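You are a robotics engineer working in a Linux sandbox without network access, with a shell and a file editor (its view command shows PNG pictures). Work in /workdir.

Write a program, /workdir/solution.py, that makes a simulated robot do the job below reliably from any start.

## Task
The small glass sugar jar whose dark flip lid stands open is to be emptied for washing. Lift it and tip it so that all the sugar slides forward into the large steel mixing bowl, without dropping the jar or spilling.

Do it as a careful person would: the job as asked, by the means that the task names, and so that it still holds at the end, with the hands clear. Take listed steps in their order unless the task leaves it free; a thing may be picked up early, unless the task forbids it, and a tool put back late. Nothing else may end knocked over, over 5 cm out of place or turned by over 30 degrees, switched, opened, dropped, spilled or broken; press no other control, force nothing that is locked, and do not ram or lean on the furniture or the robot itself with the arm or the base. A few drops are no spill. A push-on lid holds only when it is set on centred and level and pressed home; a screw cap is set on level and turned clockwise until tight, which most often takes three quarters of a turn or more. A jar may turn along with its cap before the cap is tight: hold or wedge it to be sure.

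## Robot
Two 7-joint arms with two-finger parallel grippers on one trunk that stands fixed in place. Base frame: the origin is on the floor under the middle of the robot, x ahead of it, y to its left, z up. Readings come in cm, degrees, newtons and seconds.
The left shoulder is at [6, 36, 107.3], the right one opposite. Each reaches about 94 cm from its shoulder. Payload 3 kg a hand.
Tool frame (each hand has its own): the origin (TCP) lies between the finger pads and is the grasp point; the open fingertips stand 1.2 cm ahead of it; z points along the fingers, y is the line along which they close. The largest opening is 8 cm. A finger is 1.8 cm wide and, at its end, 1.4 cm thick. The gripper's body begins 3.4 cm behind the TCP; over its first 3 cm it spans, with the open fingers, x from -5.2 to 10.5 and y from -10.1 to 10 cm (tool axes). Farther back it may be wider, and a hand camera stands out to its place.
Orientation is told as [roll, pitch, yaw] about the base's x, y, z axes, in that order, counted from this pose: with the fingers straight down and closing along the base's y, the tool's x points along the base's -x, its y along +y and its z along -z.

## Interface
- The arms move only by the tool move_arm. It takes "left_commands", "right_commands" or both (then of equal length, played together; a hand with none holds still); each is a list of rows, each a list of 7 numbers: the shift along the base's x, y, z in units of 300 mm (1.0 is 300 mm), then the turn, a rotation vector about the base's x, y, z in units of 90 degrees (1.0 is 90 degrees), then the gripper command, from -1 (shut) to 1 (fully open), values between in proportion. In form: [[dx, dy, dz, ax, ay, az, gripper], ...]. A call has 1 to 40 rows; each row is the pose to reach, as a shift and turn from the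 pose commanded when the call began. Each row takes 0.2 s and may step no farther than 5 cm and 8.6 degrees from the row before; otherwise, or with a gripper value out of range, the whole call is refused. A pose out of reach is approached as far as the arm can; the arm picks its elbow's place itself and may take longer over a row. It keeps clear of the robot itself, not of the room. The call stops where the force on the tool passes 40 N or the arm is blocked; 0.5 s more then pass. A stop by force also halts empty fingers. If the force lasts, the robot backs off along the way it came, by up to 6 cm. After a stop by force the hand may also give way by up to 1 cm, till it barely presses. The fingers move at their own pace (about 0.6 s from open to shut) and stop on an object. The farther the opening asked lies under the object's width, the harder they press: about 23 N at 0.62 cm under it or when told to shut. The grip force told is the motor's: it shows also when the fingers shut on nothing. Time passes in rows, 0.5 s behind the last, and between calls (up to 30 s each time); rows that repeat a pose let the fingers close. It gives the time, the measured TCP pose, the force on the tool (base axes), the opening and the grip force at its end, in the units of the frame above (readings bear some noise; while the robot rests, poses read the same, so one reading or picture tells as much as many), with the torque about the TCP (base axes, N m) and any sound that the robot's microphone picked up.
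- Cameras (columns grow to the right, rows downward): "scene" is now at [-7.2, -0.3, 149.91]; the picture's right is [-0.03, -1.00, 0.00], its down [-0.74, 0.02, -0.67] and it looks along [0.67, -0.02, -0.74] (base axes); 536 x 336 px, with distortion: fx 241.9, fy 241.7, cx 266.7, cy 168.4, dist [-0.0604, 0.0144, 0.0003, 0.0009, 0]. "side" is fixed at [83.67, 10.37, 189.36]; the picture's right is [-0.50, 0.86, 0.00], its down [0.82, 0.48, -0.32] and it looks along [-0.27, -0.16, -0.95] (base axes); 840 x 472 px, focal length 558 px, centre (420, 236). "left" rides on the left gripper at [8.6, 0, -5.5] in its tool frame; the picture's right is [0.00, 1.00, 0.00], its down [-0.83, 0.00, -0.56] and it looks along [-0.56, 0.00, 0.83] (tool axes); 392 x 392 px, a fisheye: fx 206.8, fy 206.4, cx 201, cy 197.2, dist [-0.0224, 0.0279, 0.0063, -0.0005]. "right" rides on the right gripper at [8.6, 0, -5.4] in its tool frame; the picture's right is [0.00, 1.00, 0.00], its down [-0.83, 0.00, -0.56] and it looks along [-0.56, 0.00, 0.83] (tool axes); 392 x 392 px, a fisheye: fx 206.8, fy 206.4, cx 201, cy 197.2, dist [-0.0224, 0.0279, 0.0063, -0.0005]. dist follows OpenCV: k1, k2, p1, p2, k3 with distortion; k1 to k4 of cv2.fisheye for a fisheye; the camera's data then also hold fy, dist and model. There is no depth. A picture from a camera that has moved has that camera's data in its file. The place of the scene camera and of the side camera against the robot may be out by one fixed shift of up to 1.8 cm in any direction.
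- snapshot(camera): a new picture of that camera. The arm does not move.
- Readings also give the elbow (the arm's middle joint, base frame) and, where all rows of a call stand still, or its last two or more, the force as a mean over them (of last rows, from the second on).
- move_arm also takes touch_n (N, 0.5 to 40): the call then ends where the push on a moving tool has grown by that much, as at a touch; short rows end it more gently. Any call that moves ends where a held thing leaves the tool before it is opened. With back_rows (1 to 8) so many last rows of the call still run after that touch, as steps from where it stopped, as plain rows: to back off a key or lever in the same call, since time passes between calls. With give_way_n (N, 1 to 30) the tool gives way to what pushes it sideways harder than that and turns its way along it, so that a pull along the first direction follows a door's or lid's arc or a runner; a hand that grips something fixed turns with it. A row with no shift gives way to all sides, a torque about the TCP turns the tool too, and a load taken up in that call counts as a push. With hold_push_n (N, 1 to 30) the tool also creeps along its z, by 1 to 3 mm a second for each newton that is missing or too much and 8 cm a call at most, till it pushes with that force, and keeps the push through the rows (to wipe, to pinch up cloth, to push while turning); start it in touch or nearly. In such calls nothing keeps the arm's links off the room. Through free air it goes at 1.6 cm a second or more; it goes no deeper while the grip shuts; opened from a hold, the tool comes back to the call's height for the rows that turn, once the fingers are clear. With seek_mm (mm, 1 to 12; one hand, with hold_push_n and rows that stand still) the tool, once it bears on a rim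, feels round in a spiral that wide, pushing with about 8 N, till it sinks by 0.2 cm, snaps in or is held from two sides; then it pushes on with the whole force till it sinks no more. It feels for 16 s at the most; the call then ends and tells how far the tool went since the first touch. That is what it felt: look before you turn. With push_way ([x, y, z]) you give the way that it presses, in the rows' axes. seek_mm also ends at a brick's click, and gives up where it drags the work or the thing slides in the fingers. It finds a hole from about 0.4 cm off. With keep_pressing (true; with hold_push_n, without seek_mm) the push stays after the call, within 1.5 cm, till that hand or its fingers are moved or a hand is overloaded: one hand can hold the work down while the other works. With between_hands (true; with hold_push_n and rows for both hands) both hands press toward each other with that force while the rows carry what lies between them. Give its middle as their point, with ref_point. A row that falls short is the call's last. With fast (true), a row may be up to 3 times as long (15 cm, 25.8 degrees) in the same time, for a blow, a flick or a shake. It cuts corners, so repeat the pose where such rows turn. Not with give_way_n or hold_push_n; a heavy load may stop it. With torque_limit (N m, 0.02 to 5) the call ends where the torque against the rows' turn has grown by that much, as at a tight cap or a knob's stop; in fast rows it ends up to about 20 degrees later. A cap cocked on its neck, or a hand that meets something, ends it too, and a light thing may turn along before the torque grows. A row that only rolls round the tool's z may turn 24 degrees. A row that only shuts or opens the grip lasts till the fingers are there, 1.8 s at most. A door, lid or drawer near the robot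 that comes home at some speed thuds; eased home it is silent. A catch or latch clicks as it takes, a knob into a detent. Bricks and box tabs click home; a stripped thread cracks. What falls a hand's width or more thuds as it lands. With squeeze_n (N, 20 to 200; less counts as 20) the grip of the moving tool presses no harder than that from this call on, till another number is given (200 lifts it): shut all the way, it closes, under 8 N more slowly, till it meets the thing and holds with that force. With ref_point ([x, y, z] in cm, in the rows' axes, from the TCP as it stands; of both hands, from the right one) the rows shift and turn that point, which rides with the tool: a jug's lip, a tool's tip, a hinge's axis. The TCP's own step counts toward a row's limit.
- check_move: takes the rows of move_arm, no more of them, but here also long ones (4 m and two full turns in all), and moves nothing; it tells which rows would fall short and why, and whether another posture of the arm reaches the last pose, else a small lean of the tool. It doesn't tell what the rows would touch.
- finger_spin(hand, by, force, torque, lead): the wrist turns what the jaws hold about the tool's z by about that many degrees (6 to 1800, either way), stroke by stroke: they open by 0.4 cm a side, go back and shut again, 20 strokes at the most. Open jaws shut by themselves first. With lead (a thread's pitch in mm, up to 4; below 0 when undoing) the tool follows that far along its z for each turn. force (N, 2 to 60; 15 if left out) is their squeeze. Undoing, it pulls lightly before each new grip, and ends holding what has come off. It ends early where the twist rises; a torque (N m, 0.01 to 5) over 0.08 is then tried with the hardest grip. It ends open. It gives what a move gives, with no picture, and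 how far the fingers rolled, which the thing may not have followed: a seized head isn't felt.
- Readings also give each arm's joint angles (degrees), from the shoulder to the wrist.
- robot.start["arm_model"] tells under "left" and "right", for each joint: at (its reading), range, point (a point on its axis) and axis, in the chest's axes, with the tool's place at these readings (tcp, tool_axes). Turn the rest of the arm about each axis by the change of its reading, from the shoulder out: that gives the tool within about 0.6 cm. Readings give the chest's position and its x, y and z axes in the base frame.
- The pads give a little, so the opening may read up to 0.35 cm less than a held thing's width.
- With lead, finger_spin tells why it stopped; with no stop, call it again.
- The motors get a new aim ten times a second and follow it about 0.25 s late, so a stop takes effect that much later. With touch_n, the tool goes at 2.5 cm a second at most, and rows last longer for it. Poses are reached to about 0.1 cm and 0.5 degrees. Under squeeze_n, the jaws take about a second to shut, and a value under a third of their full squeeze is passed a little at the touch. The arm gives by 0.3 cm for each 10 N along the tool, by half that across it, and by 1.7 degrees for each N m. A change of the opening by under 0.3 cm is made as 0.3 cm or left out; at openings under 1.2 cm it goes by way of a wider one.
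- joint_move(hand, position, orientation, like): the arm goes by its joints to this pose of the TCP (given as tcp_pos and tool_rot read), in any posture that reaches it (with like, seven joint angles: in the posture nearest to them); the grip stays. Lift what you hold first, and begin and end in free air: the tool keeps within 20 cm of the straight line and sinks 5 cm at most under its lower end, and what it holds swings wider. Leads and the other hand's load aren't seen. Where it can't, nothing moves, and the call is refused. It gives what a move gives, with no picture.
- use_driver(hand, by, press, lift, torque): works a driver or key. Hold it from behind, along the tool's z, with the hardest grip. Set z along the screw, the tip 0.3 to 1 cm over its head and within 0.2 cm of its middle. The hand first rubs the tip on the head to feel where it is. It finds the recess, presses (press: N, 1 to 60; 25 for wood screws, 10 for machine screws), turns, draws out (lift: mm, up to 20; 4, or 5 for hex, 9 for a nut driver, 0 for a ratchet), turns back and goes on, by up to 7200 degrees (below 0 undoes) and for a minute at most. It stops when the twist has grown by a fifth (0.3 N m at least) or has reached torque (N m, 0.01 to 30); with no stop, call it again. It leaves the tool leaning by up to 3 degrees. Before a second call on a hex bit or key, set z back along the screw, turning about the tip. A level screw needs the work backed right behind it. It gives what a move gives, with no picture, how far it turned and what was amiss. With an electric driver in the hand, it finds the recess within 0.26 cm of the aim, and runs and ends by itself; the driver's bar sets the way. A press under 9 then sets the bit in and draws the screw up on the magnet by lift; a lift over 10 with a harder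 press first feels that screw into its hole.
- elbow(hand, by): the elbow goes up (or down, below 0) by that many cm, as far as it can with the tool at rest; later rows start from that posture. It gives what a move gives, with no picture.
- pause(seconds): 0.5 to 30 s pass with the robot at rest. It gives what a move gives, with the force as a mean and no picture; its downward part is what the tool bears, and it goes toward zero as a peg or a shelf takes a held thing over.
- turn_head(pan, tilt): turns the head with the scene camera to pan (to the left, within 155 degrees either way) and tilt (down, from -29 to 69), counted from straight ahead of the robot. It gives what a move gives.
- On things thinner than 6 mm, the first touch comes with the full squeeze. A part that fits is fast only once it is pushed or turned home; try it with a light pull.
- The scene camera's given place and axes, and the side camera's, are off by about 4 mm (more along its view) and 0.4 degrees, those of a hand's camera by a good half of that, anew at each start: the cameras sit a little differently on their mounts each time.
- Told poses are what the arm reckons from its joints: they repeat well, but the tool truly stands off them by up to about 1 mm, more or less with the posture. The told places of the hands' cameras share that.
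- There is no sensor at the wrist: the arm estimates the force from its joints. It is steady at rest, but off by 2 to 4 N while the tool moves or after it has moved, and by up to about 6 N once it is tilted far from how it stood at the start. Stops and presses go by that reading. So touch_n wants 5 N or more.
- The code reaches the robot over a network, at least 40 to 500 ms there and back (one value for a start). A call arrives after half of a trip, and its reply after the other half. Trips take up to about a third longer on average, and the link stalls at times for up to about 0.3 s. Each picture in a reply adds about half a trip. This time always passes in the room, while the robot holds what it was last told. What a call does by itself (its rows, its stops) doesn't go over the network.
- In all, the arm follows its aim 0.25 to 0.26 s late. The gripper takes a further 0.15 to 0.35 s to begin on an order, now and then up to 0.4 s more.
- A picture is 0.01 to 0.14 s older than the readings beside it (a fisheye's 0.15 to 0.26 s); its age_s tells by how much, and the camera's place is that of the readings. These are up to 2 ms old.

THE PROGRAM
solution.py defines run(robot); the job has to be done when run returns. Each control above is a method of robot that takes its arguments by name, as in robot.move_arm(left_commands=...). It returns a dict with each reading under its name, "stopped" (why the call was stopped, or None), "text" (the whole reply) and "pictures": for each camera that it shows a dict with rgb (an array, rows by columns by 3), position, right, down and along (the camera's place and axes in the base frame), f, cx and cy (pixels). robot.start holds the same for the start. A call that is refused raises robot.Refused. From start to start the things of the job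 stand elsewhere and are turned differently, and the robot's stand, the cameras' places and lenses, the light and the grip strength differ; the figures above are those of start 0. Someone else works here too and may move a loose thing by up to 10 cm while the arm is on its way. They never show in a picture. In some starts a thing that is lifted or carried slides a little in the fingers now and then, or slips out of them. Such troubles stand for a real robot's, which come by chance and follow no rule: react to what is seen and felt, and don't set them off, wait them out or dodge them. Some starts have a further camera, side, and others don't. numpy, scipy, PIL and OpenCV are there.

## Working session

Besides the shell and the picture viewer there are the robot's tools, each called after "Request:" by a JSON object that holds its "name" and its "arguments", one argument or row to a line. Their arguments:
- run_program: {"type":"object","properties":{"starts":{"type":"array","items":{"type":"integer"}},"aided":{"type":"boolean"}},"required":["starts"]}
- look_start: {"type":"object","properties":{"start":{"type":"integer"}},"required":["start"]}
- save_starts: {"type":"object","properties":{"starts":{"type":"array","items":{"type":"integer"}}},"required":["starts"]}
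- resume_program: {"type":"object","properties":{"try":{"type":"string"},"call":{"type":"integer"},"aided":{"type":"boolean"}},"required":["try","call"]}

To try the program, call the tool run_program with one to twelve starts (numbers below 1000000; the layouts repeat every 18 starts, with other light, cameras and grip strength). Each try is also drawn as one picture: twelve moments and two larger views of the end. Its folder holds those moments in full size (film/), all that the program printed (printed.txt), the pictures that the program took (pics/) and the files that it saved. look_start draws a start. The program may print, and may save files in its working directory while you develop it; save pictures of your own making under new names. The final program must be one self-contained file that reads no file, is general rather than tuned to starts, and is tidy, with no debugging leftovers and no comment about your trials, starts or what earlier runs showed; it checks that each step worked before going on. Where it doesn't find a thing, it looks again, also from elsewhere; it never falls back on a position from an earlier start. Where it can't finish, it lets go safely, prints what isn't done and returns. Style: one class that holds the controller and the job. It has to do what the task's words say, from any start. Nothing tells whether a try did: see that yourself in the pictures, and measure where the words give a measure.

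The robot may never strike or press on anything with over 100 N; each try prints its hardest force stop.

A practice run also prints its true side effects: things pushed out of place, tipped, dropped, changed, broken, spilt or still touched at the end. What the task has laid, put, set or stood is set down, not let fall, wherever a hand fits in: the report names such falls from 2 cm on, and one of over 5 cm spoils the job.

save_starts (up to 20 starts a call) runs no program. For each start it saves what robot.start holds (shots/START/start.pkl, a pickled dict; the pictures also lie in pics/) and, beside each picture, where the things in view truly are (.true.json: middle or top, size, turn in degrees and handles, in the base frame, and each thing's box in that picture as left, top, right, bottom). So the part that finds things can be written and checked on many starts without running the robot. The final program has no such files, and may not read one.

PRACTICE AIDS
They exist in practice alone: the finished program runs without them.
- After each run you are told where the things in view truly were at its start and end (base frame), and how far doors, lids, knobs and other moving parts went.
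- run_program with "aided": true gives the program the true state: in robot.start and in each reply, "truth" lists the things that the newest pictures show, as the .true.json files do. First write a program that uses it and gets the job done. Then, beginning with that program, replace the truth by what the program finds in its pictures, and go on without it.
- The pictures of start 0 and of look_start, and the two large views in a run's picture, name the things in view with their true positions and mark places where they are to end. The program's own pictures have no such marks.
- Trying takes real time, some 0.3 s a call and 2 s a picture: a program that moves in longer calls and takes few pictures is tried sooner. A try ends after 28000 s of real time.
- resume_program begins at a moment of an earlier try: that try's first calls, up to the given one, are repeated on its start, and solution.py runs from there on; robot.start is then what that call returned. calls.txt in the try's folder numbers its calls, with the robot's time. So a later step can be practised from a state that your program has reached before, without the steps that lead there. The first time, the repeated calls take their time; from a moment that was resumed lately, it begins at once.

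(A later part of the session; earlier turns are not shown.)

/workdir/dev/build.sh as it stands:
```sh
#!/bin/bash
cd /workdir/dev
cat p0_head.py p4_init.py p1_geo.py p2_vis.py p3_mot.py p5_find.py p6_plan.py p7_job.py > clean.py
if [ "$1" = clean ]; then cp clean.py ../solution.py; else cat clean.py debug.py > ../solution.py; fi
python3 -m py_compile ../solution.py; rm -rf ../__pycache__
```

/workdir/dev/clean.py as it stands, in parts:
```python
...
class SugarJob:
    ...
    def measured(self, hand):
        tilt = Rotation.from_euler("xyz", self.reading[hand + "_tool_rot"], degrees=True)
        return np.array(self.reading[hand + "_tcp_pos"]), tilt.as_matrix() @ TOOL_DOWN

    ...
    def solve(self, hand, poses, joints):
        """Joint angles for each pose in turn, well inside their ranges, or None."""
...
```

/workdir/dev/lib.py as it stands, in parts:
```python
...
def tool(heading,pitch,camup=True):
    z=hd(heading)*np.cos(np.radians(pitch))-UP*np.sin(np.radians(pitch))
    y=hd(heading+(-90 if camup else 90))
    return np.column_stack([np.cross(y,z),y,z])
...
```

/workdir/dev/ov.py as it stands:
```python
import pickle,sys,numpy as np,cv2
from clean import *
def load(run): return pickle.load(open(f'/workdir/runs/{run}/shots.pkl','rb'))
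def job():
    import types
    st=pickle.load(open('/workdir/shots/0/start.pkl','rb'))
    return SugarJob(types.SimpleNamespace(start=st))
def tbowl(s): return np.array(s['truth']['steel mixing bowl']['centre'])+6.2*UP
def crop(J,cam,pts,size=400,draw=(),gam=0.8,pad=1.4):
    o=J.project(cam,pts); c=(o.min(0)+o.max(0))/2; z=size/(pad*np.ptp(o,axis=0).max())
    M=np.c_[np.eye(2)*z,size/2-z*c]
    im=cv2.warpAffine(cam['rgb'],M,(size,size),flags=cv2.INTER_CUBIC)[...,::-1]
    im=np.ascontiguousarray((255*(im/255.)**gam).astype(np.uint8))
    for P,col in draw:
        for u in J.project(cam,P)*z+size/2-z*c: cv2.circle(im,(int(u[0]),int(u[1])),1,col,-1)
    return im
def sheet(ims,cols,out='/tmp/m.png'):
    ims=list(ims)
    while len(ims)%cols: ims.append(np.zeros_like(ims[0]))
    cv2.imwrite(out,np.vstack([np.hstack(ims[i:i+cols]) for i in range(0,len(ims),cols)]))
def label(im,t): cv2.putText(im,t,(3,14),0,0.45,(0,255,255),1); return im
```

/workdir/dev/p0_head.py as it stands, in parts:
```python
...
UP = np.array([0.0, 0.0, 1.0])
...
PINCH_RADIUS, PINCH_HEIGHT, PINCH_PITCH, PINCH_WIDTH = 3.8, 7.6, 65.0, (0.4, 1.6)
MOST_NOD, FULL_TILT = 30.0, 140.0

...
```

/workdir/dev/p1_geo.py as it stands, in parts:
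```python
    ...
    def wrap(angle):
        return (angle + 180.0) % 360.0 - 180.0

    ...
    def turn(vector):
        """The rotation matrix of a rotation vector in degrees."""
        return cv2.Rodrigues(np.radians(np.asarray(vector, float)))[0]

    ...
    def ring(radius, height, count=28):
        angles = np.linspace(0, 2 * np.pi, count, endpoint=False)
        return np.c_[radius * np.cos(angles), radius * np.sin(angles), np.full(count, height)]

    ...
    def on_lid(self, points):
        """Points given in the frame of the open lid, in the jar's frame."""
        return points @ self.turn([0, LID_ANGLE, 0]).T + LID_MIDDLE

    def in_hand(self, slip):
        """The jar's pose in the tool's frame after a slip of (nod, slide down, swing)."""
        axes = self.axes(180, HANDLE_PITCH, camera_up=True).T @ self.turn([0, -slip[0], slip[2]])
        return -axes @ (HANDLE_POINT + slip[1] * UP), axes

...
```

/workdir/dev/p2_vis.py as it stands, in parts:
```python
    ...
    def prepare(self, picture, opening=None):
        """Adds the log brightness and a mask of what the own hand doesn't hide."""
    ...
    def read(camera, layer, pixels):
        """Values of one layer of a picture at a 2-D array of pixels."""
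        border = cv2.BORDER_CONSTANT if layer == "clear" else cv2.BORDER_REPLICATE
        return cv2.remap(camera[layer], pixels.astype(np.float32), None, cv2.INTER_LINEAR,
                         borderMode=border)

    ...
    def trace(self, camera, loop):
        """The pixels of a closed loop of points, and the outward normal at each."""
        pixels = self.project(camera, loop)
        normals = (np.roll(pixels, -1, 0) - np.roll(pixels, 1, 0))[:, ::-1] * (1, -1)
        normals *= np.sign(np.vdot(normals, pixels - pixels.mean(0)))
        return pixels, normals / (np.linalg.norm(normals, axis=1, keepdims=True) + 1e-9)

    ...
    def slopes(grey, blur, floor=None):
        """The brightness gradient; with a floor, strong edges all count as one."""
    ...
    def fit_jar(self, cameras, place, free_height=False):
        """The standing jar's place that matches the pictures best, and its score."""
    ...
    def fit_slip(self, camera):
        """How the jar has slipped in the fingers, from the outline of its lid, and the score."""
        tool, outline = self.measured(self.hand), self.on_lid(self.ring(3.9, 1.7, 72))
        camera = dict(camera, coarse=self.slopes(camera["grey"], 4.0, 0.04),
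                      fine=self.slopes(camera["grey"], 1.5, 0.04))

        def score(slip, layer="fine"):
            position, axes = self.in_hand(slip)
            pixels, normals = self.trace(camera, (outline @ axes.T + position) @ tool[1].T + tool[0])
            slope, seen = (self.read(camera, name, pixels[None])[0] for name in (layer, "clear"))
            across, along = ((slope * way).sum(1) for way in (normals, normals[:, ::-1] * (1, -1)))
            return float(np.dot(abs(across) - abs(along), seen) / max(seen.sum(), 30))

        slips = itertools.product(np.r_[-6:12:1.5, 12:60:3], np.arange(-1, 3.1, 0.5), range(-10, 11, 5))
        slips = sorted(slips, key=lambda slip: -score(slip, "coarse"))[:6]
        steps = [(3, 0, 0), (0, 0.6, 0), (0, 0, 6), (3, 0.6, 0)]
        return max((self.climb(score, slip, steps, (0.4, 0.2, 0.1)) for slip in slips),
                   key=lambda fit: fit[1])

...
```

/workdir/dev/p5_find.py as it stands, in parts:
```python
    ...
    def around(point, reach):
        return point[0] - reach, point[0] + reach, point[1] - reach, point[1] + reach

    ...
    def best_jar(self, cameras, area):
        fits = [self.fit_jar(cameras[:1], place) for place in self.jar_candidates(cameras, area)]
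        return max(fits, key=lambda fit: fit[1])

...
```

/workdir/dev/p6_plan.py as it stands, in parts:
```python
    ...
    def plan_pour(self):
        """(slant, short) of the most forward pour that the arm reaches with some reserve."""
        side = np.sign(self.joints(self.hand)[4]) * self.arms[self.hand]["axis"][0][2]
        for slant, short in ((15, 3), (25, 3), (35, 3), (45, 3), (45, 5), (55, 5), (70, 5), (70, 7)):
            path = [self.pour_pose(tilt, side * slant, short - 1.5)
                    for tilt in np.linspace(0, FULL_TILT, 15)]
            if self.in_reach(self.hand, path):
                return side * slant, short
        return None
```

```bash
cd /workdir; for k in 0 12; do echo == $k; grep "##\|STOP\|plan_\|REFUS\|jar_stays" runs/009_start$k/log.txt | cut -c1-175; done; for k in 4 7; do echo == $k; grep "##\|STOP\|plan_\|REFUS" runs/009_start$k/log.txt | cut -c1-175; done
```

```text
== 0
   plan_turn (-1, array([ 78. , -19.8,  79.7]), np.float64(-111.32378359793591), array([13.6, 28.5, -2. , 95.7, -4.7, 31.1, 11.5])) 1.0s
   fit_jar jar_stays<turn_jar 1 [ 84.3 -16.6  79.7   7. ] 0.73 err(r,s,z,yaw) [ 0.1 -0.1 -0.3  1. ]
   fit_jar jar_stays<turn_jar 2 [ 84.2 -16.8  79.8   6. ] 0.74 err(r,s,z,yaw) [-0.1 -0.3 -0.2  0. ]
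   fit_jar jar_stays<turn_jar 1 [ 84.4 -16.6  79.8  11. ] 0.67 err(r,s,z,yaw) [ 0.2 -0.1 -0.2  5. ]
   fit_jar jar_stays<turn_jar 3 [ 84.2 -16.7  79.9   6. ] 0.70 err(r,s,z,yaw) [-0.1 -0.2 -0.1  0. ]
23 43.4 move_ r feel_down<turn_jar [ 74.3 -18.8  87.6] F [-0.5, 0.6, 0.4] o 0.98 19.3 q [ 44  57 -38  72  10  73 118] STOP stopped in row 5 (right hand): the force on the tool
   fit_jar jar_stays<take_handle 1 [  77.7  -19.    79.9 -106. ] 0.72 err(r,s,z,yaw) [-0.8 -0.2 -0.1 -1. ]
   fit_jar jar_stays<take_handle 2 [  77.5  -19.2   80.4 -105. ] 0.39 err(r,s,z,yaw) [-0.5 -0.4  0.4  0. ]
   fit_jar jar_stays<take_handle 1 [  77.7  -19.    80.4 -105. ] 0.62 err(r,s,z,yaw) [-0.8 -0.2  0.4  0. ]
   fit_jar jar_stays<take_handle 3 [  77.6  -19.3   80.4 -105. ] 0.44 err(r,s,z,yaw) [-0.5 -0.2  0.4  0. ]
   ## slip [-0.3 -0.3  0. ] 0.83 open 1.34 true-model centre [ 0.2  0.  -0.7] tilt true 0 model 0 lid 85.0 
   ## slip [13.2 -0.1  1.2] 0.75 open 1.34 true-model centre [ 0.1  0.1 -0.5] tilt true 13 model 13 lid 84.9 
   ## slip [14.1 -0.  -0.6] 0.79 open 1.34 true-model centre [ 0.2 -0.  -0.3] tilt true 13 model 14 lid 84.9 
   plan_pour (np.float64(25.0), 3)
   ## slip [12.6 -0.2  2. ] 0.86 open 1.34 true-model centre [ 0.2  0.1 -0.7] tilt true 1 model 2 lid 84.9 
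   ## slip [12.9 -0.2  2.4] 0.79 open 1.34 true-model centre [ 0.2  0.1 -0.5] tilt true 40 model 40 lid 85.0 
   ## slip [14.1 -0.3  1.8] 0.76 open 1.34 true-model centre [ 0.2  0.1 -0.6] tilt true 80 model 81 lid 84.8 
   ## slip [14.1 -0.4  2.4] 0.87 open 1.34 true-model centre [ 0.2  0.1 -0.6] tilt true 138 model 140 lid 84.7 
   ## slip [13.2 -0.2  0.6] 0.87 open 1.34 true-model centre [ 0.1  0.1 -0.5] tilt true 1 model 1 lid 84.4 
   ## slip [12.3 -0.2  0.6] 0.86 open 1.34 true-model centre [ 0.2  0.1 -0.6] tilt true 13 model 12 lid 84.4 
68 127.0 move_ r feel_down<put_back<pour [ 76.4 -24.1  85.1] F [-2.0, -3.0, 1.7] o 1.34 20.5 q [  5  51 -12  91  96  78  41] STOP stopped in row 3 (right hand): the force on t
== 12
   fit_jar jar_stays<take_handle 1 [ 81.8 -33.2  80.  168. ] 0.59 err(r,s,z,yaw) [-0.5 -0.2  0.   1. ]
   fit_jar jar_stays<take_handle 2 [ 81.8 -33.1  79.9 169. ] 0.38 err(r,s,z,yaw) [-0.5 -0.3 -0.1  2. ]
   fit_jar jar_stays<take_handle 1 [ 82.1 -33.5  79.9 167. ] 0.63 err(r,s,z,yaw) [-1.   0.  -0.1  0. ]
   fit_jar jar_stays<take_handle 3 [ 81.5 -33.1  80.5 169. ] 0.43 err(r,s,z,yaw) [-0.2 -0.2  0.5  2. ]
   ## slip [-0.6  0.1 -1.2] 0.80 open 1.35 true-model centre [ 0.1 -0.1 -0.4] tilt true 0 model 1 lid 85.0 
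   ## slip [ 6.   0.1 -1.2] 0.74 open 1.32 true-model centre [ 0.2 -0.1 -0.4] tilt true 9 model 6 lid 85.0 
   ## slip [12.3  0.  -0.6] 0.84 open 1.35 true-model centre [ 0.2 -0.1 -0.3] tilt true 13 model 12 lid 85.0 
   plan_pour (np.float64(-25.0), 3)
   ## slip [12.6 -0.1 -1.2] 0.83 open 1.35 true-model centre [ 0.2 -0.  -0.4] tilt true 1 model 0 lid 85.0 
   ## slip [12.9 -0.1 -1.8] 0.83 open 1.35 true-model centre [ 0.1 -0.2 -0.4] tilt true 40 model 40 lid 85.0 
   ## slip [16.2 -0.4 -5. ] 0.78 open 1.35 true-model centre [ 0.1 -0.3 -0.5] tilt true 80 model 83 lid 84.9 
   ## slip [14.4 -0.   2.6] 0.79 open 1.35 true-model centre [ 0.1  0.1 -0.3] tilt true 137 model 138 lid 84.7 
   ## slip [13.5 -0.1 -1.8] 0.83 open 1.35 true-model centre [ 0.1 -0.1 -0.4] tilt true 1 model 1 lid 84.5 
   ## slip [19.2 -0.2 -3.2] 0.76 open 1.35 true-model centre [ 0.1 -0.1 -0.1] tilt true 13 model 19 lid 84.5 
48 90.0 move_ r feel_down<put_back<pour [ 76.5 -32.2  85. ] F [1.9, -1.2, 0.4] o 1.35 18.2 q [  -5   39   11  111 -159   48  -18] STOP stopped in row 3 (right hand): the force
== 4
   ## slip [-3.   1.2  1.2] 0.84 open 1.35 true-model centre [ 0.2 -0.   0.4] tilt true 0 model 3 lid 85.0 
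   ## slip [3.3 0.6 0. ] 0.76 open 1.33 true-model centre [ 0.3 -0.  -0. ] tilt true 6 model 4 lid 84.9 
   ## slip [5.1 0.8 0. ] 0.75 open 1.35 true-model centre [ 0.2 -0.1  0.2] tilt true 7 model 5 lid 84.9 
   plan_pour (np.float64(25.0), 3)
   ## slip [6.3 0.8 0.6] 0.83 open 1.35 true-model centre [0.2 0.  0.2] tilt true 3 model 1 lid 84.9 
   ## slip [7.2 0.6 1.8] 0.77 open 1.33 true-model centre [ 0.2  0.2 -0. ] tilt true 42 model 41 lid 84.9 
   ## slip [7.2 0.6 2. ] 0.84 open 1.33 true-model centre [ 0.3  0.1 -0. ] tilt true 81 model 80 lid 84.8 
   ## slip [7.8 0.6 1.8] 0.88 open 1.33 true-model centre [ 0.2  0.1 -0. ] tilt true 141 model 140 lid 84.7 
   ## slip [6.9 0.8 0. ] 0.83 open 1.33 true-model centre [ 0.3 -0.1  0.3] tilt true 1 model 1 lid 84.4 
   ## slip [ 7.5  0.8 -1.2] 0.78 open 1.33 true-model centre [ 0.2 -0.1  0.3] tilt true 8 model 7 lid 84.5 
48 80.7 move_ r feel_down<put_back<pour [ 90.2 -39.   85.2] F [-3.6, -0.8, 2.2] o 1.33 20.4 q [ -5  85 -29  34 110  80  68] STOP stopped in row 3 (right hand): the force on th
== 7
   ## slip [ 0.6  0.1 -1.2] 0.84 open 1.36 true-model centre [ 0.1 -0.  -0.2] tilt true 0 model 1 lid 85.0 
   ## slip [ 2.4  0.3 -1.2] 0.80 open 1.36 true-model centre [ 0.1 -0.1  0. ] tilt true 1 model 3 lid 85.0 
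   ## slip [ 5.4  0.1 -1.2] 0.85 open 1.36 true-model centre [ 0.1 -0.1 -0. ] tilt true 5 model 6 lid 85.0 
   plan_pour (np.float64(-15.0), 3)
   ## slip [ 9.   0.2 -1.2] 0.83 open 1.36 true-model centre [ 0.1 -0.1  0. ] tilt true 2 model 4 lid 85.0 
   ## slip [11.7  0.2  0. ] 0.68 open 1.36 true-model centre [0.2 0.  0.2] tilt true 40 model 43 lid 85.0 
   ## slip [18.6 -0.3 -2.4] 0.95 open 1.36 true-model centre [ 0.1 -0.1  0.1] tilt true 78 model 86 lid 84.9 
   ## slip [12.   0.  -0.2] 0.84 open 1.33 true-model centre [0.2 0.  0. ] tilt true 131 model 133 lid 84.7 
   ## slip [11.7  0.2 -1.2] 0.90 open 1.33 true-model centre [ 0.  -0.1 -0. ] tilt true 2 model 0 lid 84.4 
   ## slip [12.   0.2 -1.8] 0.86 open 1.33 true-model centre [ 0.  -0.1  0.1] tilt true 10 model 12 lid 84.5 
47 90.2 move_ r feel_down<put_back<pour [ 66.9 -18.7  85. ] F [0.4, -0.7, 0.9] o 1.33 19.9 q [  26   36    4  116 -106   68  -28] STOP stopped in row 3 (right hand): the force
```

View /workdir/runs/009_start7/film.png

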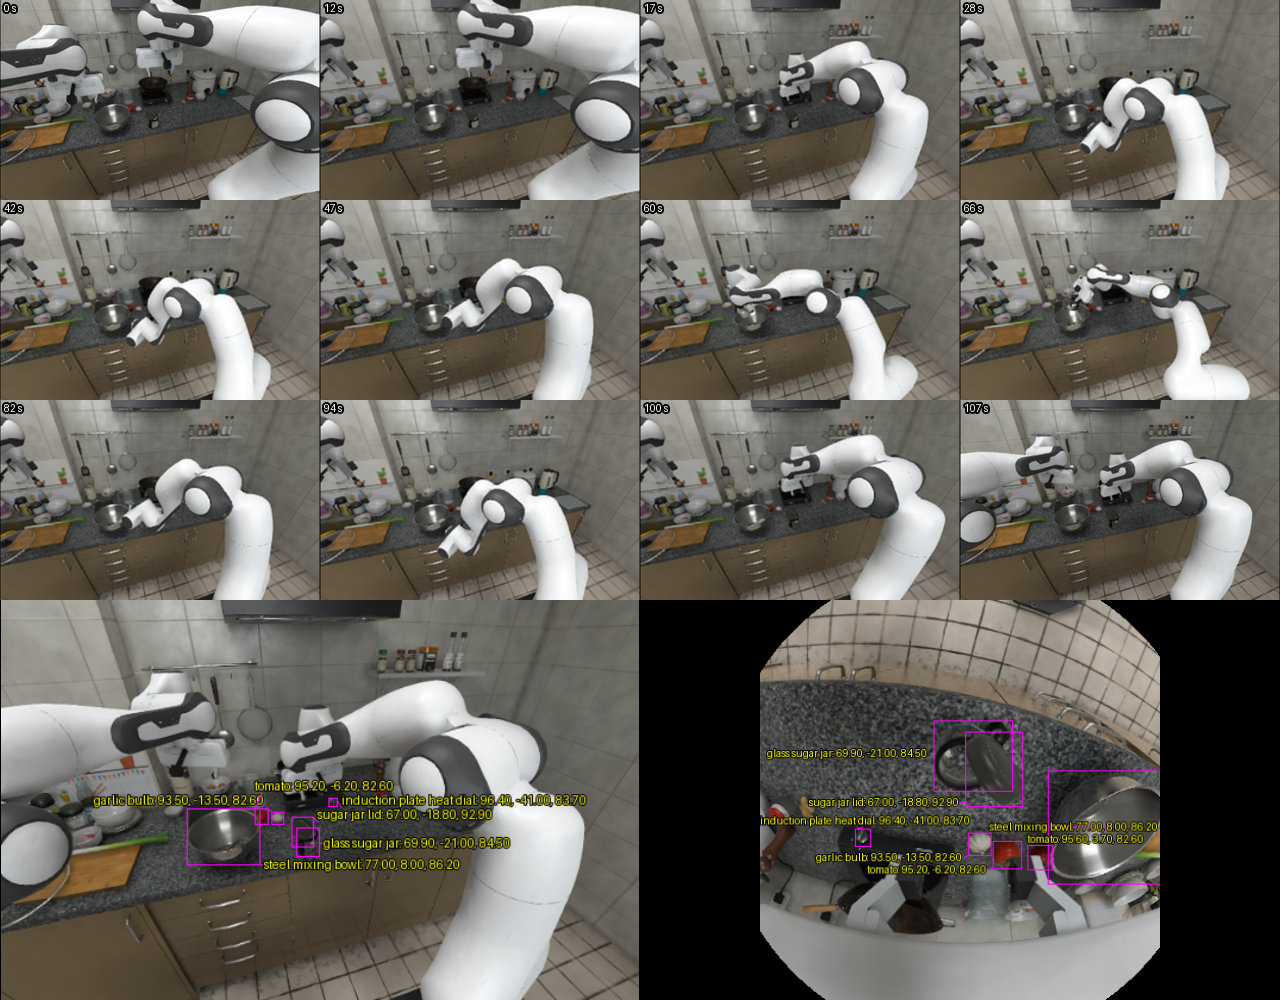

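```bash
cd /workdir/dev; cat >> ov.py <<'E'
def tpose(J,s):
    t=s['truth']['glass sugar jar']; A=J.turn(UP*t['yaw'])@J.turn([0,-t['tilt'],0]); return np.array(t['centre'])-A@[1.65,0,4.5],A
def ba(runs,size=300):
    J=job(); ims=[]
    for run in runs:
        S=load(run)
        ins=[s for s in S if 'inspect_jar' in s['who'] and 'watch' not in s['who'] and 'overv' not in s['who']]
        bw=[s for s in S if s['who'].startswith('view_from<watch_bowl') or s['who'].startswith('view_from<look_into')]
        for s in (ins[0],ins[-1]):
            j=s['jar']; P=j[:3]+np.vstack([J.ring(7,0),J.ring(7,15)])
            ims.append(label(crop(J,J.prepare(s['cam'],s['opening']),P,size,pad=1.0),run))
        for s in (bw[0],bw[-1]):
            ims.append(crop(J,J.prepare(s['cam'],s['opening']),s['bowl']+J.ring(13,0),size,pad=1.1))
    return ims
E
python3 -c "
from ov import *
sheet(ba(['009_start%d'%k for k in (0,4,7,12)]),4)"
```

```text
(no output)
```

View /tmp/m.png

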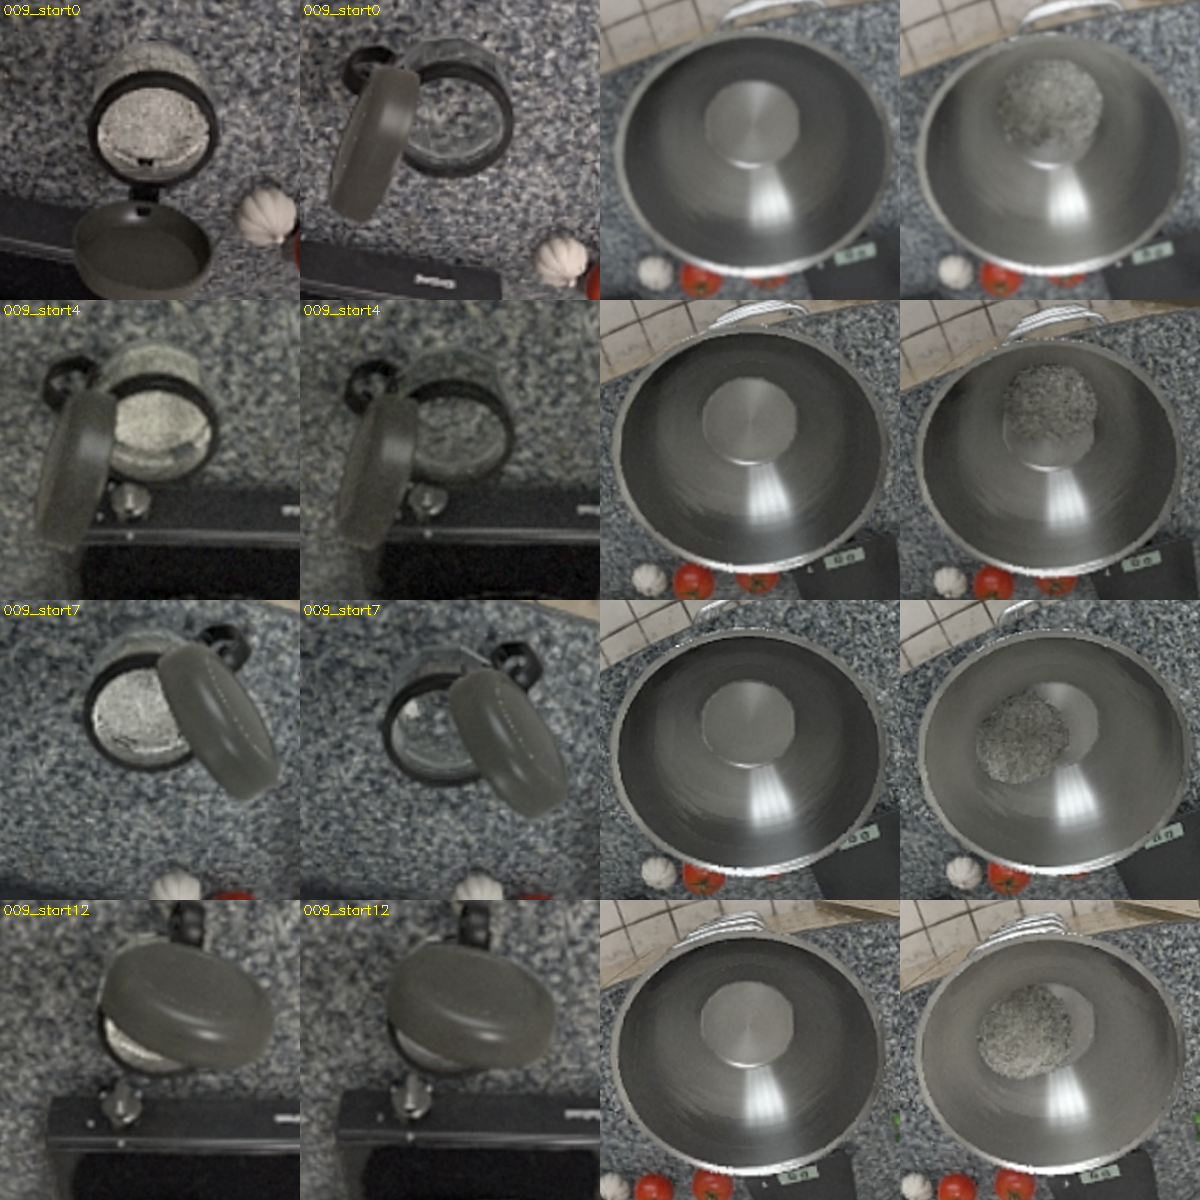

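```bash
cd /workdir/dev; python3 - <<'E'
from ov import *
J=job(); ims=[]
for run in ('009_start7','009_start4'):
    S=load(run); s=[s for s in S if 'inspect_jar' in s['who']][-1]; j=s['jar']
    ims.append(crop(J,J.prepare(s['cam'],s['opening']),j[:3]+np.vstack([J.ring(5,0),J.ring(5,9)]),500,pad=1.0))
    print([(s['n'],s['name'],s['who'][:22]) for s in S])
S=load('003_start1') if 0 else None
sheet(ims,2)
E
ls ../runs/009_start7/film; tail -25 ../runs/009_start7/log.txt | cut -c1-150
```

```text
[(3, 'left', 'view_from<watch_bowl'), (6, 'left', 'view_from<watch_bowl'), (9, 'right', 'view_from<inspect_jar'), (10, 'left', 'find_bowl'), (14, 'right', 'jar_stays<take_handle'), (16, 'right', 'jar_stays<take_handle'), (23, 'right', 'holds_jar<take_handle'), (25, 'right', 'holds_jar<carry<pour'), (27, 'right', 'holds_jar<carry<pour'), (28, 'left', 'find_bowl<empty_over_b'), (31, 'right', 'holds_jar<carry<empty_'), (32, 'left', 'find_bowl<empty_over_b'), (34, 'right', 'holds_jar<carry<tip<em'), (35, 'left', 'find_bowl<empty_over_b'), (37, 'right', 'holds_jar<carry<tip<em'), (39, 'right', 'holds_jar<carry<tip<em'), (42, 'right', 'holds_jar<carry<tip<em'), (44, 'right', 'holds_jar<carry<put_ba'), (53, 'right', 'view_from<inspect_jar'), (56, 'left', 'view_from<watch_bowl')]
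[(3, 'left', 'view_from<watch_bowl'), (6, 'left', 'view_from<watch_bowl'), (9, 'right', 'view_from<inspect_jar'), (10, 'left', 'find_bowl'), (14, 'right', 'jar_stays<take_handle'), (16, 'right', 'jar_stays<take_handle'), (23, 'right', 'holds_jar<take_handle'), (25, 'right', 'holds_jar<carry<pour'), (27, 'right', 'holds_jar<carry<pour'), (28, 'left', 'find_bowl<empty_over_b'), (32, 'right', 'holds_jar<carry<empty_'), (33, 'left', 'find_bowl<empty_over_b'), (35, 'right', 'holds_jar<carry<tip<em'), (36, 'left', 'find_bowl<empty_over_b'), (38, 'right', 'holds_jar<carry<tip<em'), (40, 'right', 'holds_jar<carry<tip<em'), (43, 'right', 'holds_jar<carry<tip<em'), (45, 'right', 'holds_jar<carry<put_ba'), (54, 'right', 'view_from<inspect_jar'), (57, 'left', 'view_from<watch_bowl')]
00_0s.png
01_12s.png
02_17s.png
03_28s.png
04_42s.png
05_47s.png
06_60s.png
07_66s.png
08_82s.png
09_94s.png
10_100s.png
11_107s.png
   ## slip [11.7  0.2  0. ] 0.68 open 1.36 true-model centre [0.2 0.  0.2] tilt true 40 model 43 lid 85.0 
   fit_bowl [77.1  7.7 92.4] 0.59 err [ 0.1 -0.3 -0. ]
36 60.4 move_ r carry<tip<empty_over_bowl<pour [ 70.2  10.6 105.2] F [-1.2, -0.6, -4.1] o 1.36 20.5 q [ 11  48  44  66 -44  67 -68] 
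   ## slip [18.6 -0.3 -2.4] 0.95 open 1.36 true-model centre [ 0.1 -0.1  0.1] tilt true 78 model 86 lid 84.9 
38 66.5 move_ r carry<tip<empty_over_bowl<pour [ 75.    2.8 106.4] F [-1.7, -0.3, -2.7] o 1.33 19.7 q [-18  64  70  68 -13  59 -85] 
   ## slip [12.   0.  -0.2] 0.84 open 1.33 true-model centre [0.2 0.  0. ] tilt true 131 model 133 lid 84.7 
40 70.2 pause r empty_over_bowl<pour [ 75.    2.7 106.4] F [-1.8, 0.2, -3.2] o 1.33 20.1 q [-18  64  70  68 -13  58 -85] 
41 76.5 move_ r carry<tip<empty_over_bowl<pour [ 67.9  14.3 100.9] F [0.0, -0.6, -1.6] o 1.33 19.5 q [ 52  71   6  39 -90  98 -70] 
   ## slip [11.7  0.2 -1.2] 0.90 open 1.33 true-model centre [ 0.  -0.1 -0. ] tilt true 2 model 0 lid 84.4 
43 82.0 move_ r carry<put_back<pour [ 66.9 -18.7 101. ] F [-1.3, 0.1, -2.4] o 1.33 19.7 q [ 25  16   4 122 -98  64 -44] 
   ## slip [12.   0.2 -1.8] 0.86 open 1.33 true-model centre [ 0.  -0.1  0.1] tilt true 10 model 12 lid 84.5 
45 85.4 move_ r put_back<pour [ 67.8 -19.4  88.2] F [-0.3, -1.7, -1.8] o 1.33 19.0 q [  26   32    2  117 -105   66  -31] 
46 88.7 move_ r put_back<pour [ 66.8 -18.7  85. ] F [-1.1, 1.0, 2.7] o 1.33 20.2 q [  26   36    4  116 -106   68  -28] 
47 90.2 move_ r feel_down<put_back<pour [ 66.9 -18.7  85. ] F [0.4, -0.7, 0.9] o 1.33 19.9 q [  26   36    4  116 -106   68  -28] STOP stopped in row 
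48 92.2 move_ r set_gap<let_go<put_back<pour [ 66.9 -18.7  85. ] F [-0.9, -1.2, 1.1] o 4.52 0.0 q [  25   36    4  116 -106   68  -29] 
49 94.3 move_ r let_go<put_back<pour [ 60.7 -14.1  87. ] F [1.6, -2.4, 0.0] o 4.52 0.0 q [ 30  31   8 123 -99  73 -28] 
50 96.7 move_ r travel<view_from<inspect_jar [ 51.3 -17.9 112.3] F [0.8, -1.1, -0.1] o 4.52 0.0 q [ 30 -15  11 143 -83  69 -55] 
51 99.7 joint r travel<view_from<inspect_jar [ 64.3 -23.1 112.3] F [-0.7, -1.1, -1.2] o 4.52 0.0 q [ 17   4  -5 107   0  64   0] 
52 101.0 move_ r travel<view_from<inspect_jar [ 66.  -22.8 108. ] F [-0.9, 0.4, 0.1] o 4.52 0.0 q [ 17   8  -4 108   1  59  -1] 
   fit_jar best_jar<inspect_jar 1 [ 71.2 -21.8  80.4 148. ] 0.59 err(r,s,z,yaw) [ 0.2 -0.1  0.4  5. ]
   fit_jar best_jar<inspect_jar 1 [ 71.2 -21.9  80.4  74. ] 0.46 err(r,s,z,yaw) [  0.1  -0.1   0.4 -69. ]
   fit_jar best_jar<inspect_jar 1 [ 71.2 -21.8  80.4 -30. ] 0.41 err(r,s,z,yaw) [   0.2   -0.1    0.4 -173. ]
54 105.0 joint l travel<view_from<watch_bowl [ 70.7  10.2 117.7] F [-0.1, 0.8, 0.5] o 8.0 0.0 q [19 23  3 72 -1 80  1] 
55 106.1 move_ l travel<view_from<watch_bowl [ 70.7  10.2 117.7] F [-0.2, 1.3, 0.0] o 8.0 0.1 q [19 23  3 72 -1 80  1] 
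   fit_bowl [77.5  7.9 92.4] 0.76 err [ 0.5 -0.1 -0. ]
```

View /tmp/m.png

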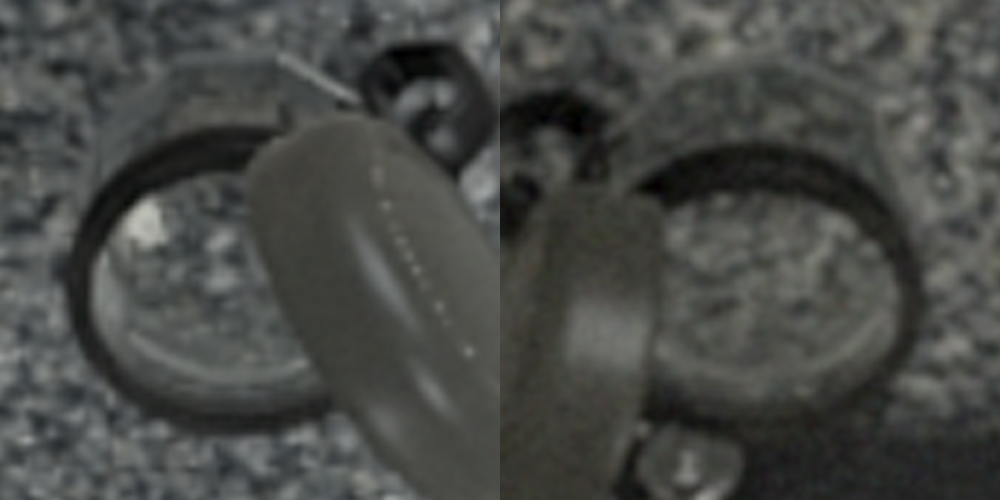

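```bash
cd /workdir/dev; cat > t_held2.py <<'E'
from ov import *
import glob,itertools
J=job(); np.set_printoptions(precision=2,suppress=True)
D=[]
for run in ['009_start%d'%k for k in (0,4,7,12)]:
    for s in load(run):
        if s['who'].startswith('holds_jar'):
            cam=J.prepare(s['cam'],s['opening']); J.measured=lambda h,s=s:s['tool']
            slip,sc=J.fit_slip(cam); cam['fine']=J.slopes(cam['grey'],1.5,0.04)
            D.append((run,s,cam,slip))
def sc(d,R,h):
    run,s,cam,slip=d; p,A=J.in_hand(slip); T=s['tool']
    px,n=J.trace(cam,(J.on_lid(J.ring(R,h,72))@A.T+p)@T[1].T+T[0])
    g,seen=(J.read(cam,k,px[None])[0] for k in('fine','clear'))
    return np.dot(abs((g*n).sum(1))-abs((g*n[:,::-1]*(1,-1)).sum(1)),seen)/max(seen.sum(),30)
Rs=np.arange(2.5,3.6,0.05)
print('   ',Rs)
for h in (1.5,1.7,1.8,1.9,2.0,2.1,2.2): print(h,np.array([np.mean([sc(d,R,h) for d in D]) for R in Rs]))
E
python3 t_held2.py
cat > t_tri.py <<'E'
from ov import *
import sys
J=job(); np.set_printoptions(precision=1,suppress=True)
def tri(cams,places):
    A=np.zeros((3,3)); b=np.zeros(3)
    for c,p in zip(cams,places):
        d=p[:3]+9*UP-c['position']; d/=np.linalg.norm(d); M=np.eye(3)-np.outer(d,d); A+=M; b+=M@c['position']
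    return np.linalg.solve(A,b)-9*UP
for run in sys.argv[1:]:
    S=load(run); cams=[]
    for s in S:
        if 'inspect_jar' in s['who'] and s['name']=='right' and 'overv' not in s['who']: cams=[]; places=[]; J.counter=s['counter']
        elif not s['who'].startswith('jar_stays'): continue
        cam=J.prepare(s['cam'],s['opening']); P,A=tpose(J,s); T=np.r_[P,s['truth']['glass sugar jar']['yaw']]
        err=lambda p:np.r_[(p[:3]-P)@A,J.wrap(p[3]-T[3])]
        if not cams:
            p,sc=J.best_jar([cam],J.around(P,6)); cams=[cam]; places=[p]; cur=p; print(run,'inspect',err(p),'%.2f'%sc); continue
        p,sc=J.fit_jar([cam],cur); cams.append(cam); places.append(p)
        t=np.r_[tri(cams,places),p[3]]
        q,sq=J.fit_jar(cams[::-1],t,free_height=True); cur=q
        print('   ',s['who'][10:],'single',err(p),'%.2f'%sc,'tri',err(t),'joint',err(q),'%.2f'%sq)
E
python3 t_tri.py 009_start{0,4,7,12} 006_start4
```

```text
    [2.5  2.55 2.6  2.65 2.7  2.75 2.8  2.85 2.9  2.95 3.   3.05 3.1  3.15
 3.2  3.25 3.3  3.35 3.4  3.45 3.5  3.55]
1.5 [-0.01 -0.01 -0.01 -0.    0.    0.    0.    0.01  0.03  0.06  0.1   0.18
  0.26  0.33  0.37  0.35  0.33  0.35  0.38  0.37  0.36  0.35]
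1.7 [-0.    0.    0.    0.    0.    0.02  0.04  0.08  0.14  0.24  0.34  0.37
  0.36  0.33  0.34  0.37  0.38  0.36  0.34  0.33  0.31  0.3 ]
1.8 [0.   0.   0.   0.01 0.03 0.05 0.09 0.17 0.28 0.36 0.36 0.35 0.33 0.36
 0.37 0.36 0.35 0.34 0.32 0.31 0.3  0.32]
1.9 [0.   0.01 0.02 0.03 0.06 0.11 0.2  0.32 0.37 0.35 0.34 0.34 0.36 0.37
 0.36 0.34 0.32 0.31 0.31 0.33 0.36 0.41]
2.0 [0.01 0.02 0.04 0.08 0.14 0.25 0.34 0.36 0.35 0.33 0.35 0.37 0.37 0.34
 0.32 0.32 0.33 0.35 0.37 0.4  0.47 0.57]
2.1 [0.02 0.06 0.11 0.18 0.27 0.34 0.35 0.34 0.35 0.36 0.36 0.34 0.33 0.33
 0.34 0.36 0.38 0.39 0.43 0.5  0.57 0.6 ]
2.2 [0.09 0.15 0.2  0.27 0.34 0.34 0.35 0.36 0.35 0.34 0.33 0.34 0.37 0.36
 0.37 0.39 0.4  0.44 0.48 0.54 0.55 0.49]
009_start0 inspect [-0.1 -0.3 -0.3 -2. ] 0.77
    turn_jar single [ 0.  -0.1 -0.3  0. ] 0.73 tri [-0.3 -0.3  0.1  0. ] joint [-0.1 -0.2 -0.2  0. ] 0.73
    turn_jar single [ 0.1 -0.1 -0.2  3. ] 0.68 tri [-0.2 -0.2 -0.1  3. ] joint [-0.1 -0.3 -0.1  2. ] 0.70
009_start0 inspect [ 0.4 -0.2 -0.1  0. ] 0.70
    take_handle single [-0.9 -0.3 -0.1  0. ] 0.70 tri [ 0.3 -0.5  1.2  0. ] joint [-0.5 -0.4  0.3  0. ] 0.40
    take_handle single [-0.7 -0.2  0.3  0. ] 0.62 tri [ 0.2 -0.3  0.9  0. ] joint [-0.5 -0.2  0.4  0. ] 0.44
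009_start0 inspect [ 0.5 -0.3  0.4  1. ] 0.55
009_start4 inspect [-0.1  0.7  0.   0. ] 0.66
    take_handle single [-0.  -0.3  0.   1. ] 0.66 tri [ 0.5 -0.2  1.3  1. ] joint [ 0.2  0.2  0.8 -3. ] 0.48
    take_handle single [ 0.7  0.1  0.8 -1. ] 0.52 tri [ 0.3 -0.   0.8 -1. ] joint [ 0.2  0.2  0.8 -2. ] 0.46
009_start4 inspect [0.  0.4 0.6 0. ] 0.58
009_start7 inspect [-0.1 -0.2  0.  -1. ] 0.66
    take_handle single [-0.6  0.   0.  -1. ] 0.57 tri [ 0.   0.1  0.8 -1. ] joint [-0.  -0.   0.7 -1. ] 0.52
    take_handle single [-0.1 -0.   0.7  1. ] 0.52 tri [-0.   0.   0.8  1. ] joint [-0.3 -0.1  0.3  1. ] 0.53
009_start7 inspect [ 0.1 -0.1  0.4  4. ] 0.58
009_start12 inspect [0.2 0.  0.  0. ] 0.63
    take_handle single [-0.6 -0.1  0.   0. ] 0.60 tri [0.  0.  0.3 0. ] joint [-0.3 -0.2  0.3  2. ] 0.38
    take_handle single [-0.5 -0.1  0.3  1. ] 0.58 tri [0.2 0.  0.7 1. ] joint [-0.3 -0.1  0.4  1. ] 0.43
009_start12 inspect [ 0.5  0.4  0.5 -2. ] 0.47
009_start12 inspect [0.6 0.2 0.5 0. ] 0.54
006_start4 inspect [-0.2  0.8 -0.3 -1. ] 0.65
    take_handle single [-0.2 -0.3 -0.3  1. ] 0.66 tri [ 0.5 -0.3  1.2  1. ] joint [ 0.   0.3  0.5 -4. ] 0.52
    take_handle single [ 0.2  0.   0.5 -1. ] 0.58 tri [ 0.3 -0.1  0.7 -1. ] joint [ 0.1  0.2  0.5 -3. ] 0.52
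    take_handle single [ 0.3  0.4  0.5 -5. ] 0.49 tri [ 0.3  0.1  0.6 -5. ] joint [-0.2  0.2 -0.  -2. ] 0.49
006_start4 inspect [-20.    5.1  -8.1 178. ] 0.09
006_start4 inspect [-36.1   2.7  -4.4  85. ] 0.10
006_start4 inspect [-35.8   0.3  -5.9 103. ] 0.11
```

```bash
cd /workdir/dev; python3 - <<'E'
def sub(f,a,b):
    s=open(f).read(); assert a in s,(f,a); open(f,'w').write(s.replace(a,b,1))
sub('p2_vis.py','''        tool, outline = self.measured(self.hand), self.on_lid(self.ring(3.9, 1.7, 72))
''','''        tool = self.measured(self.hand)
        circles = (0.8, self.on_lid(self.ring(3.9, 1.7, 72))), (0.55, self.on_lid(self.ring(2.92, 1.88, 48)))
''')
sub('p2_vis.py','''        def score(slip, layer="fine"):
            position, axes = self.in_hand(slip)
            pixels, normals = self.trace(camera, (outline @ axes.T + position) @ tool[1].T + tool[0])
''','''        def edge(loop, layer):
            pixels, normals = self.trace(camera, loop @ tool[1].T + tool[0])
''')
sub('p2_vis.py','''max(seen.sum(), 30))

        slips =''','''max(seen.sum(), 24))

        def score(slip, layer="fine"):
            position, axes = self.in_hand(slip)
            return sum(weight * edge(circle @ axes.T + position, layer) for weight, circle in circles)

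        slips =''')
sub('p2_vis.py','from the outline of its lid','from the circles of its lid')
sub('p0_head.py','30.0, 140.0','30.0, 150.0')
sub('p6_plan.py','FULL_TILT, 15)','FULL_TILT, 16)')
E
./build.sh; python3 - <<'E'
from ov import *
J=job(); np.set_printoptions(precision=1,suppress=True)
for run in ['009_start%d'%k for k in (0,4,7,12)]+['006_start0']:
    o=[]
    for s in load(run)[:22]:
        if s['who'].startswith('holds_jar') or run[2]=='6' and s['name']=='right':
            cam=J.prepare(s['cam'],s['opening']); J.measured=lambda h,s=s:s['tool']
            slip,sc=J.fit_slip(cam); o.append('%.0f/%.2f'%(slip[0],sc))
    print(run,*o)
E
```

```text
009_start0 -0/0.97 13/0.96 13/0.96 13/0.99 13/0.95 14/0.97 14/0.97 13/0.96 13/0.96
009_start4 -3/0.98 4/0.87 5/0.90 6/0.92 7/0.76 7/1.04 8/1.00 6/0.93 7/0.88
009_start7 1/0.90 2/0.87 5/0.91 9/1.02 11/0.85 10/0.82 11/0.97 12/1.07 12/1.00
009_start12 -1/0.88 6/0.81 12/0.96 13/1.01 13/1.01 9/0.76 12/0.88 13/1.02 13/1.00
006_start0 -2/0.35 -7/0.33 -7/0.50 -3/0.43 57/0.28 -2/0.38 54/0.32 57/0.61 -4/0.47 57/0.29 57/0.62 -4/0.38 40/0.31 -4/0.49
```

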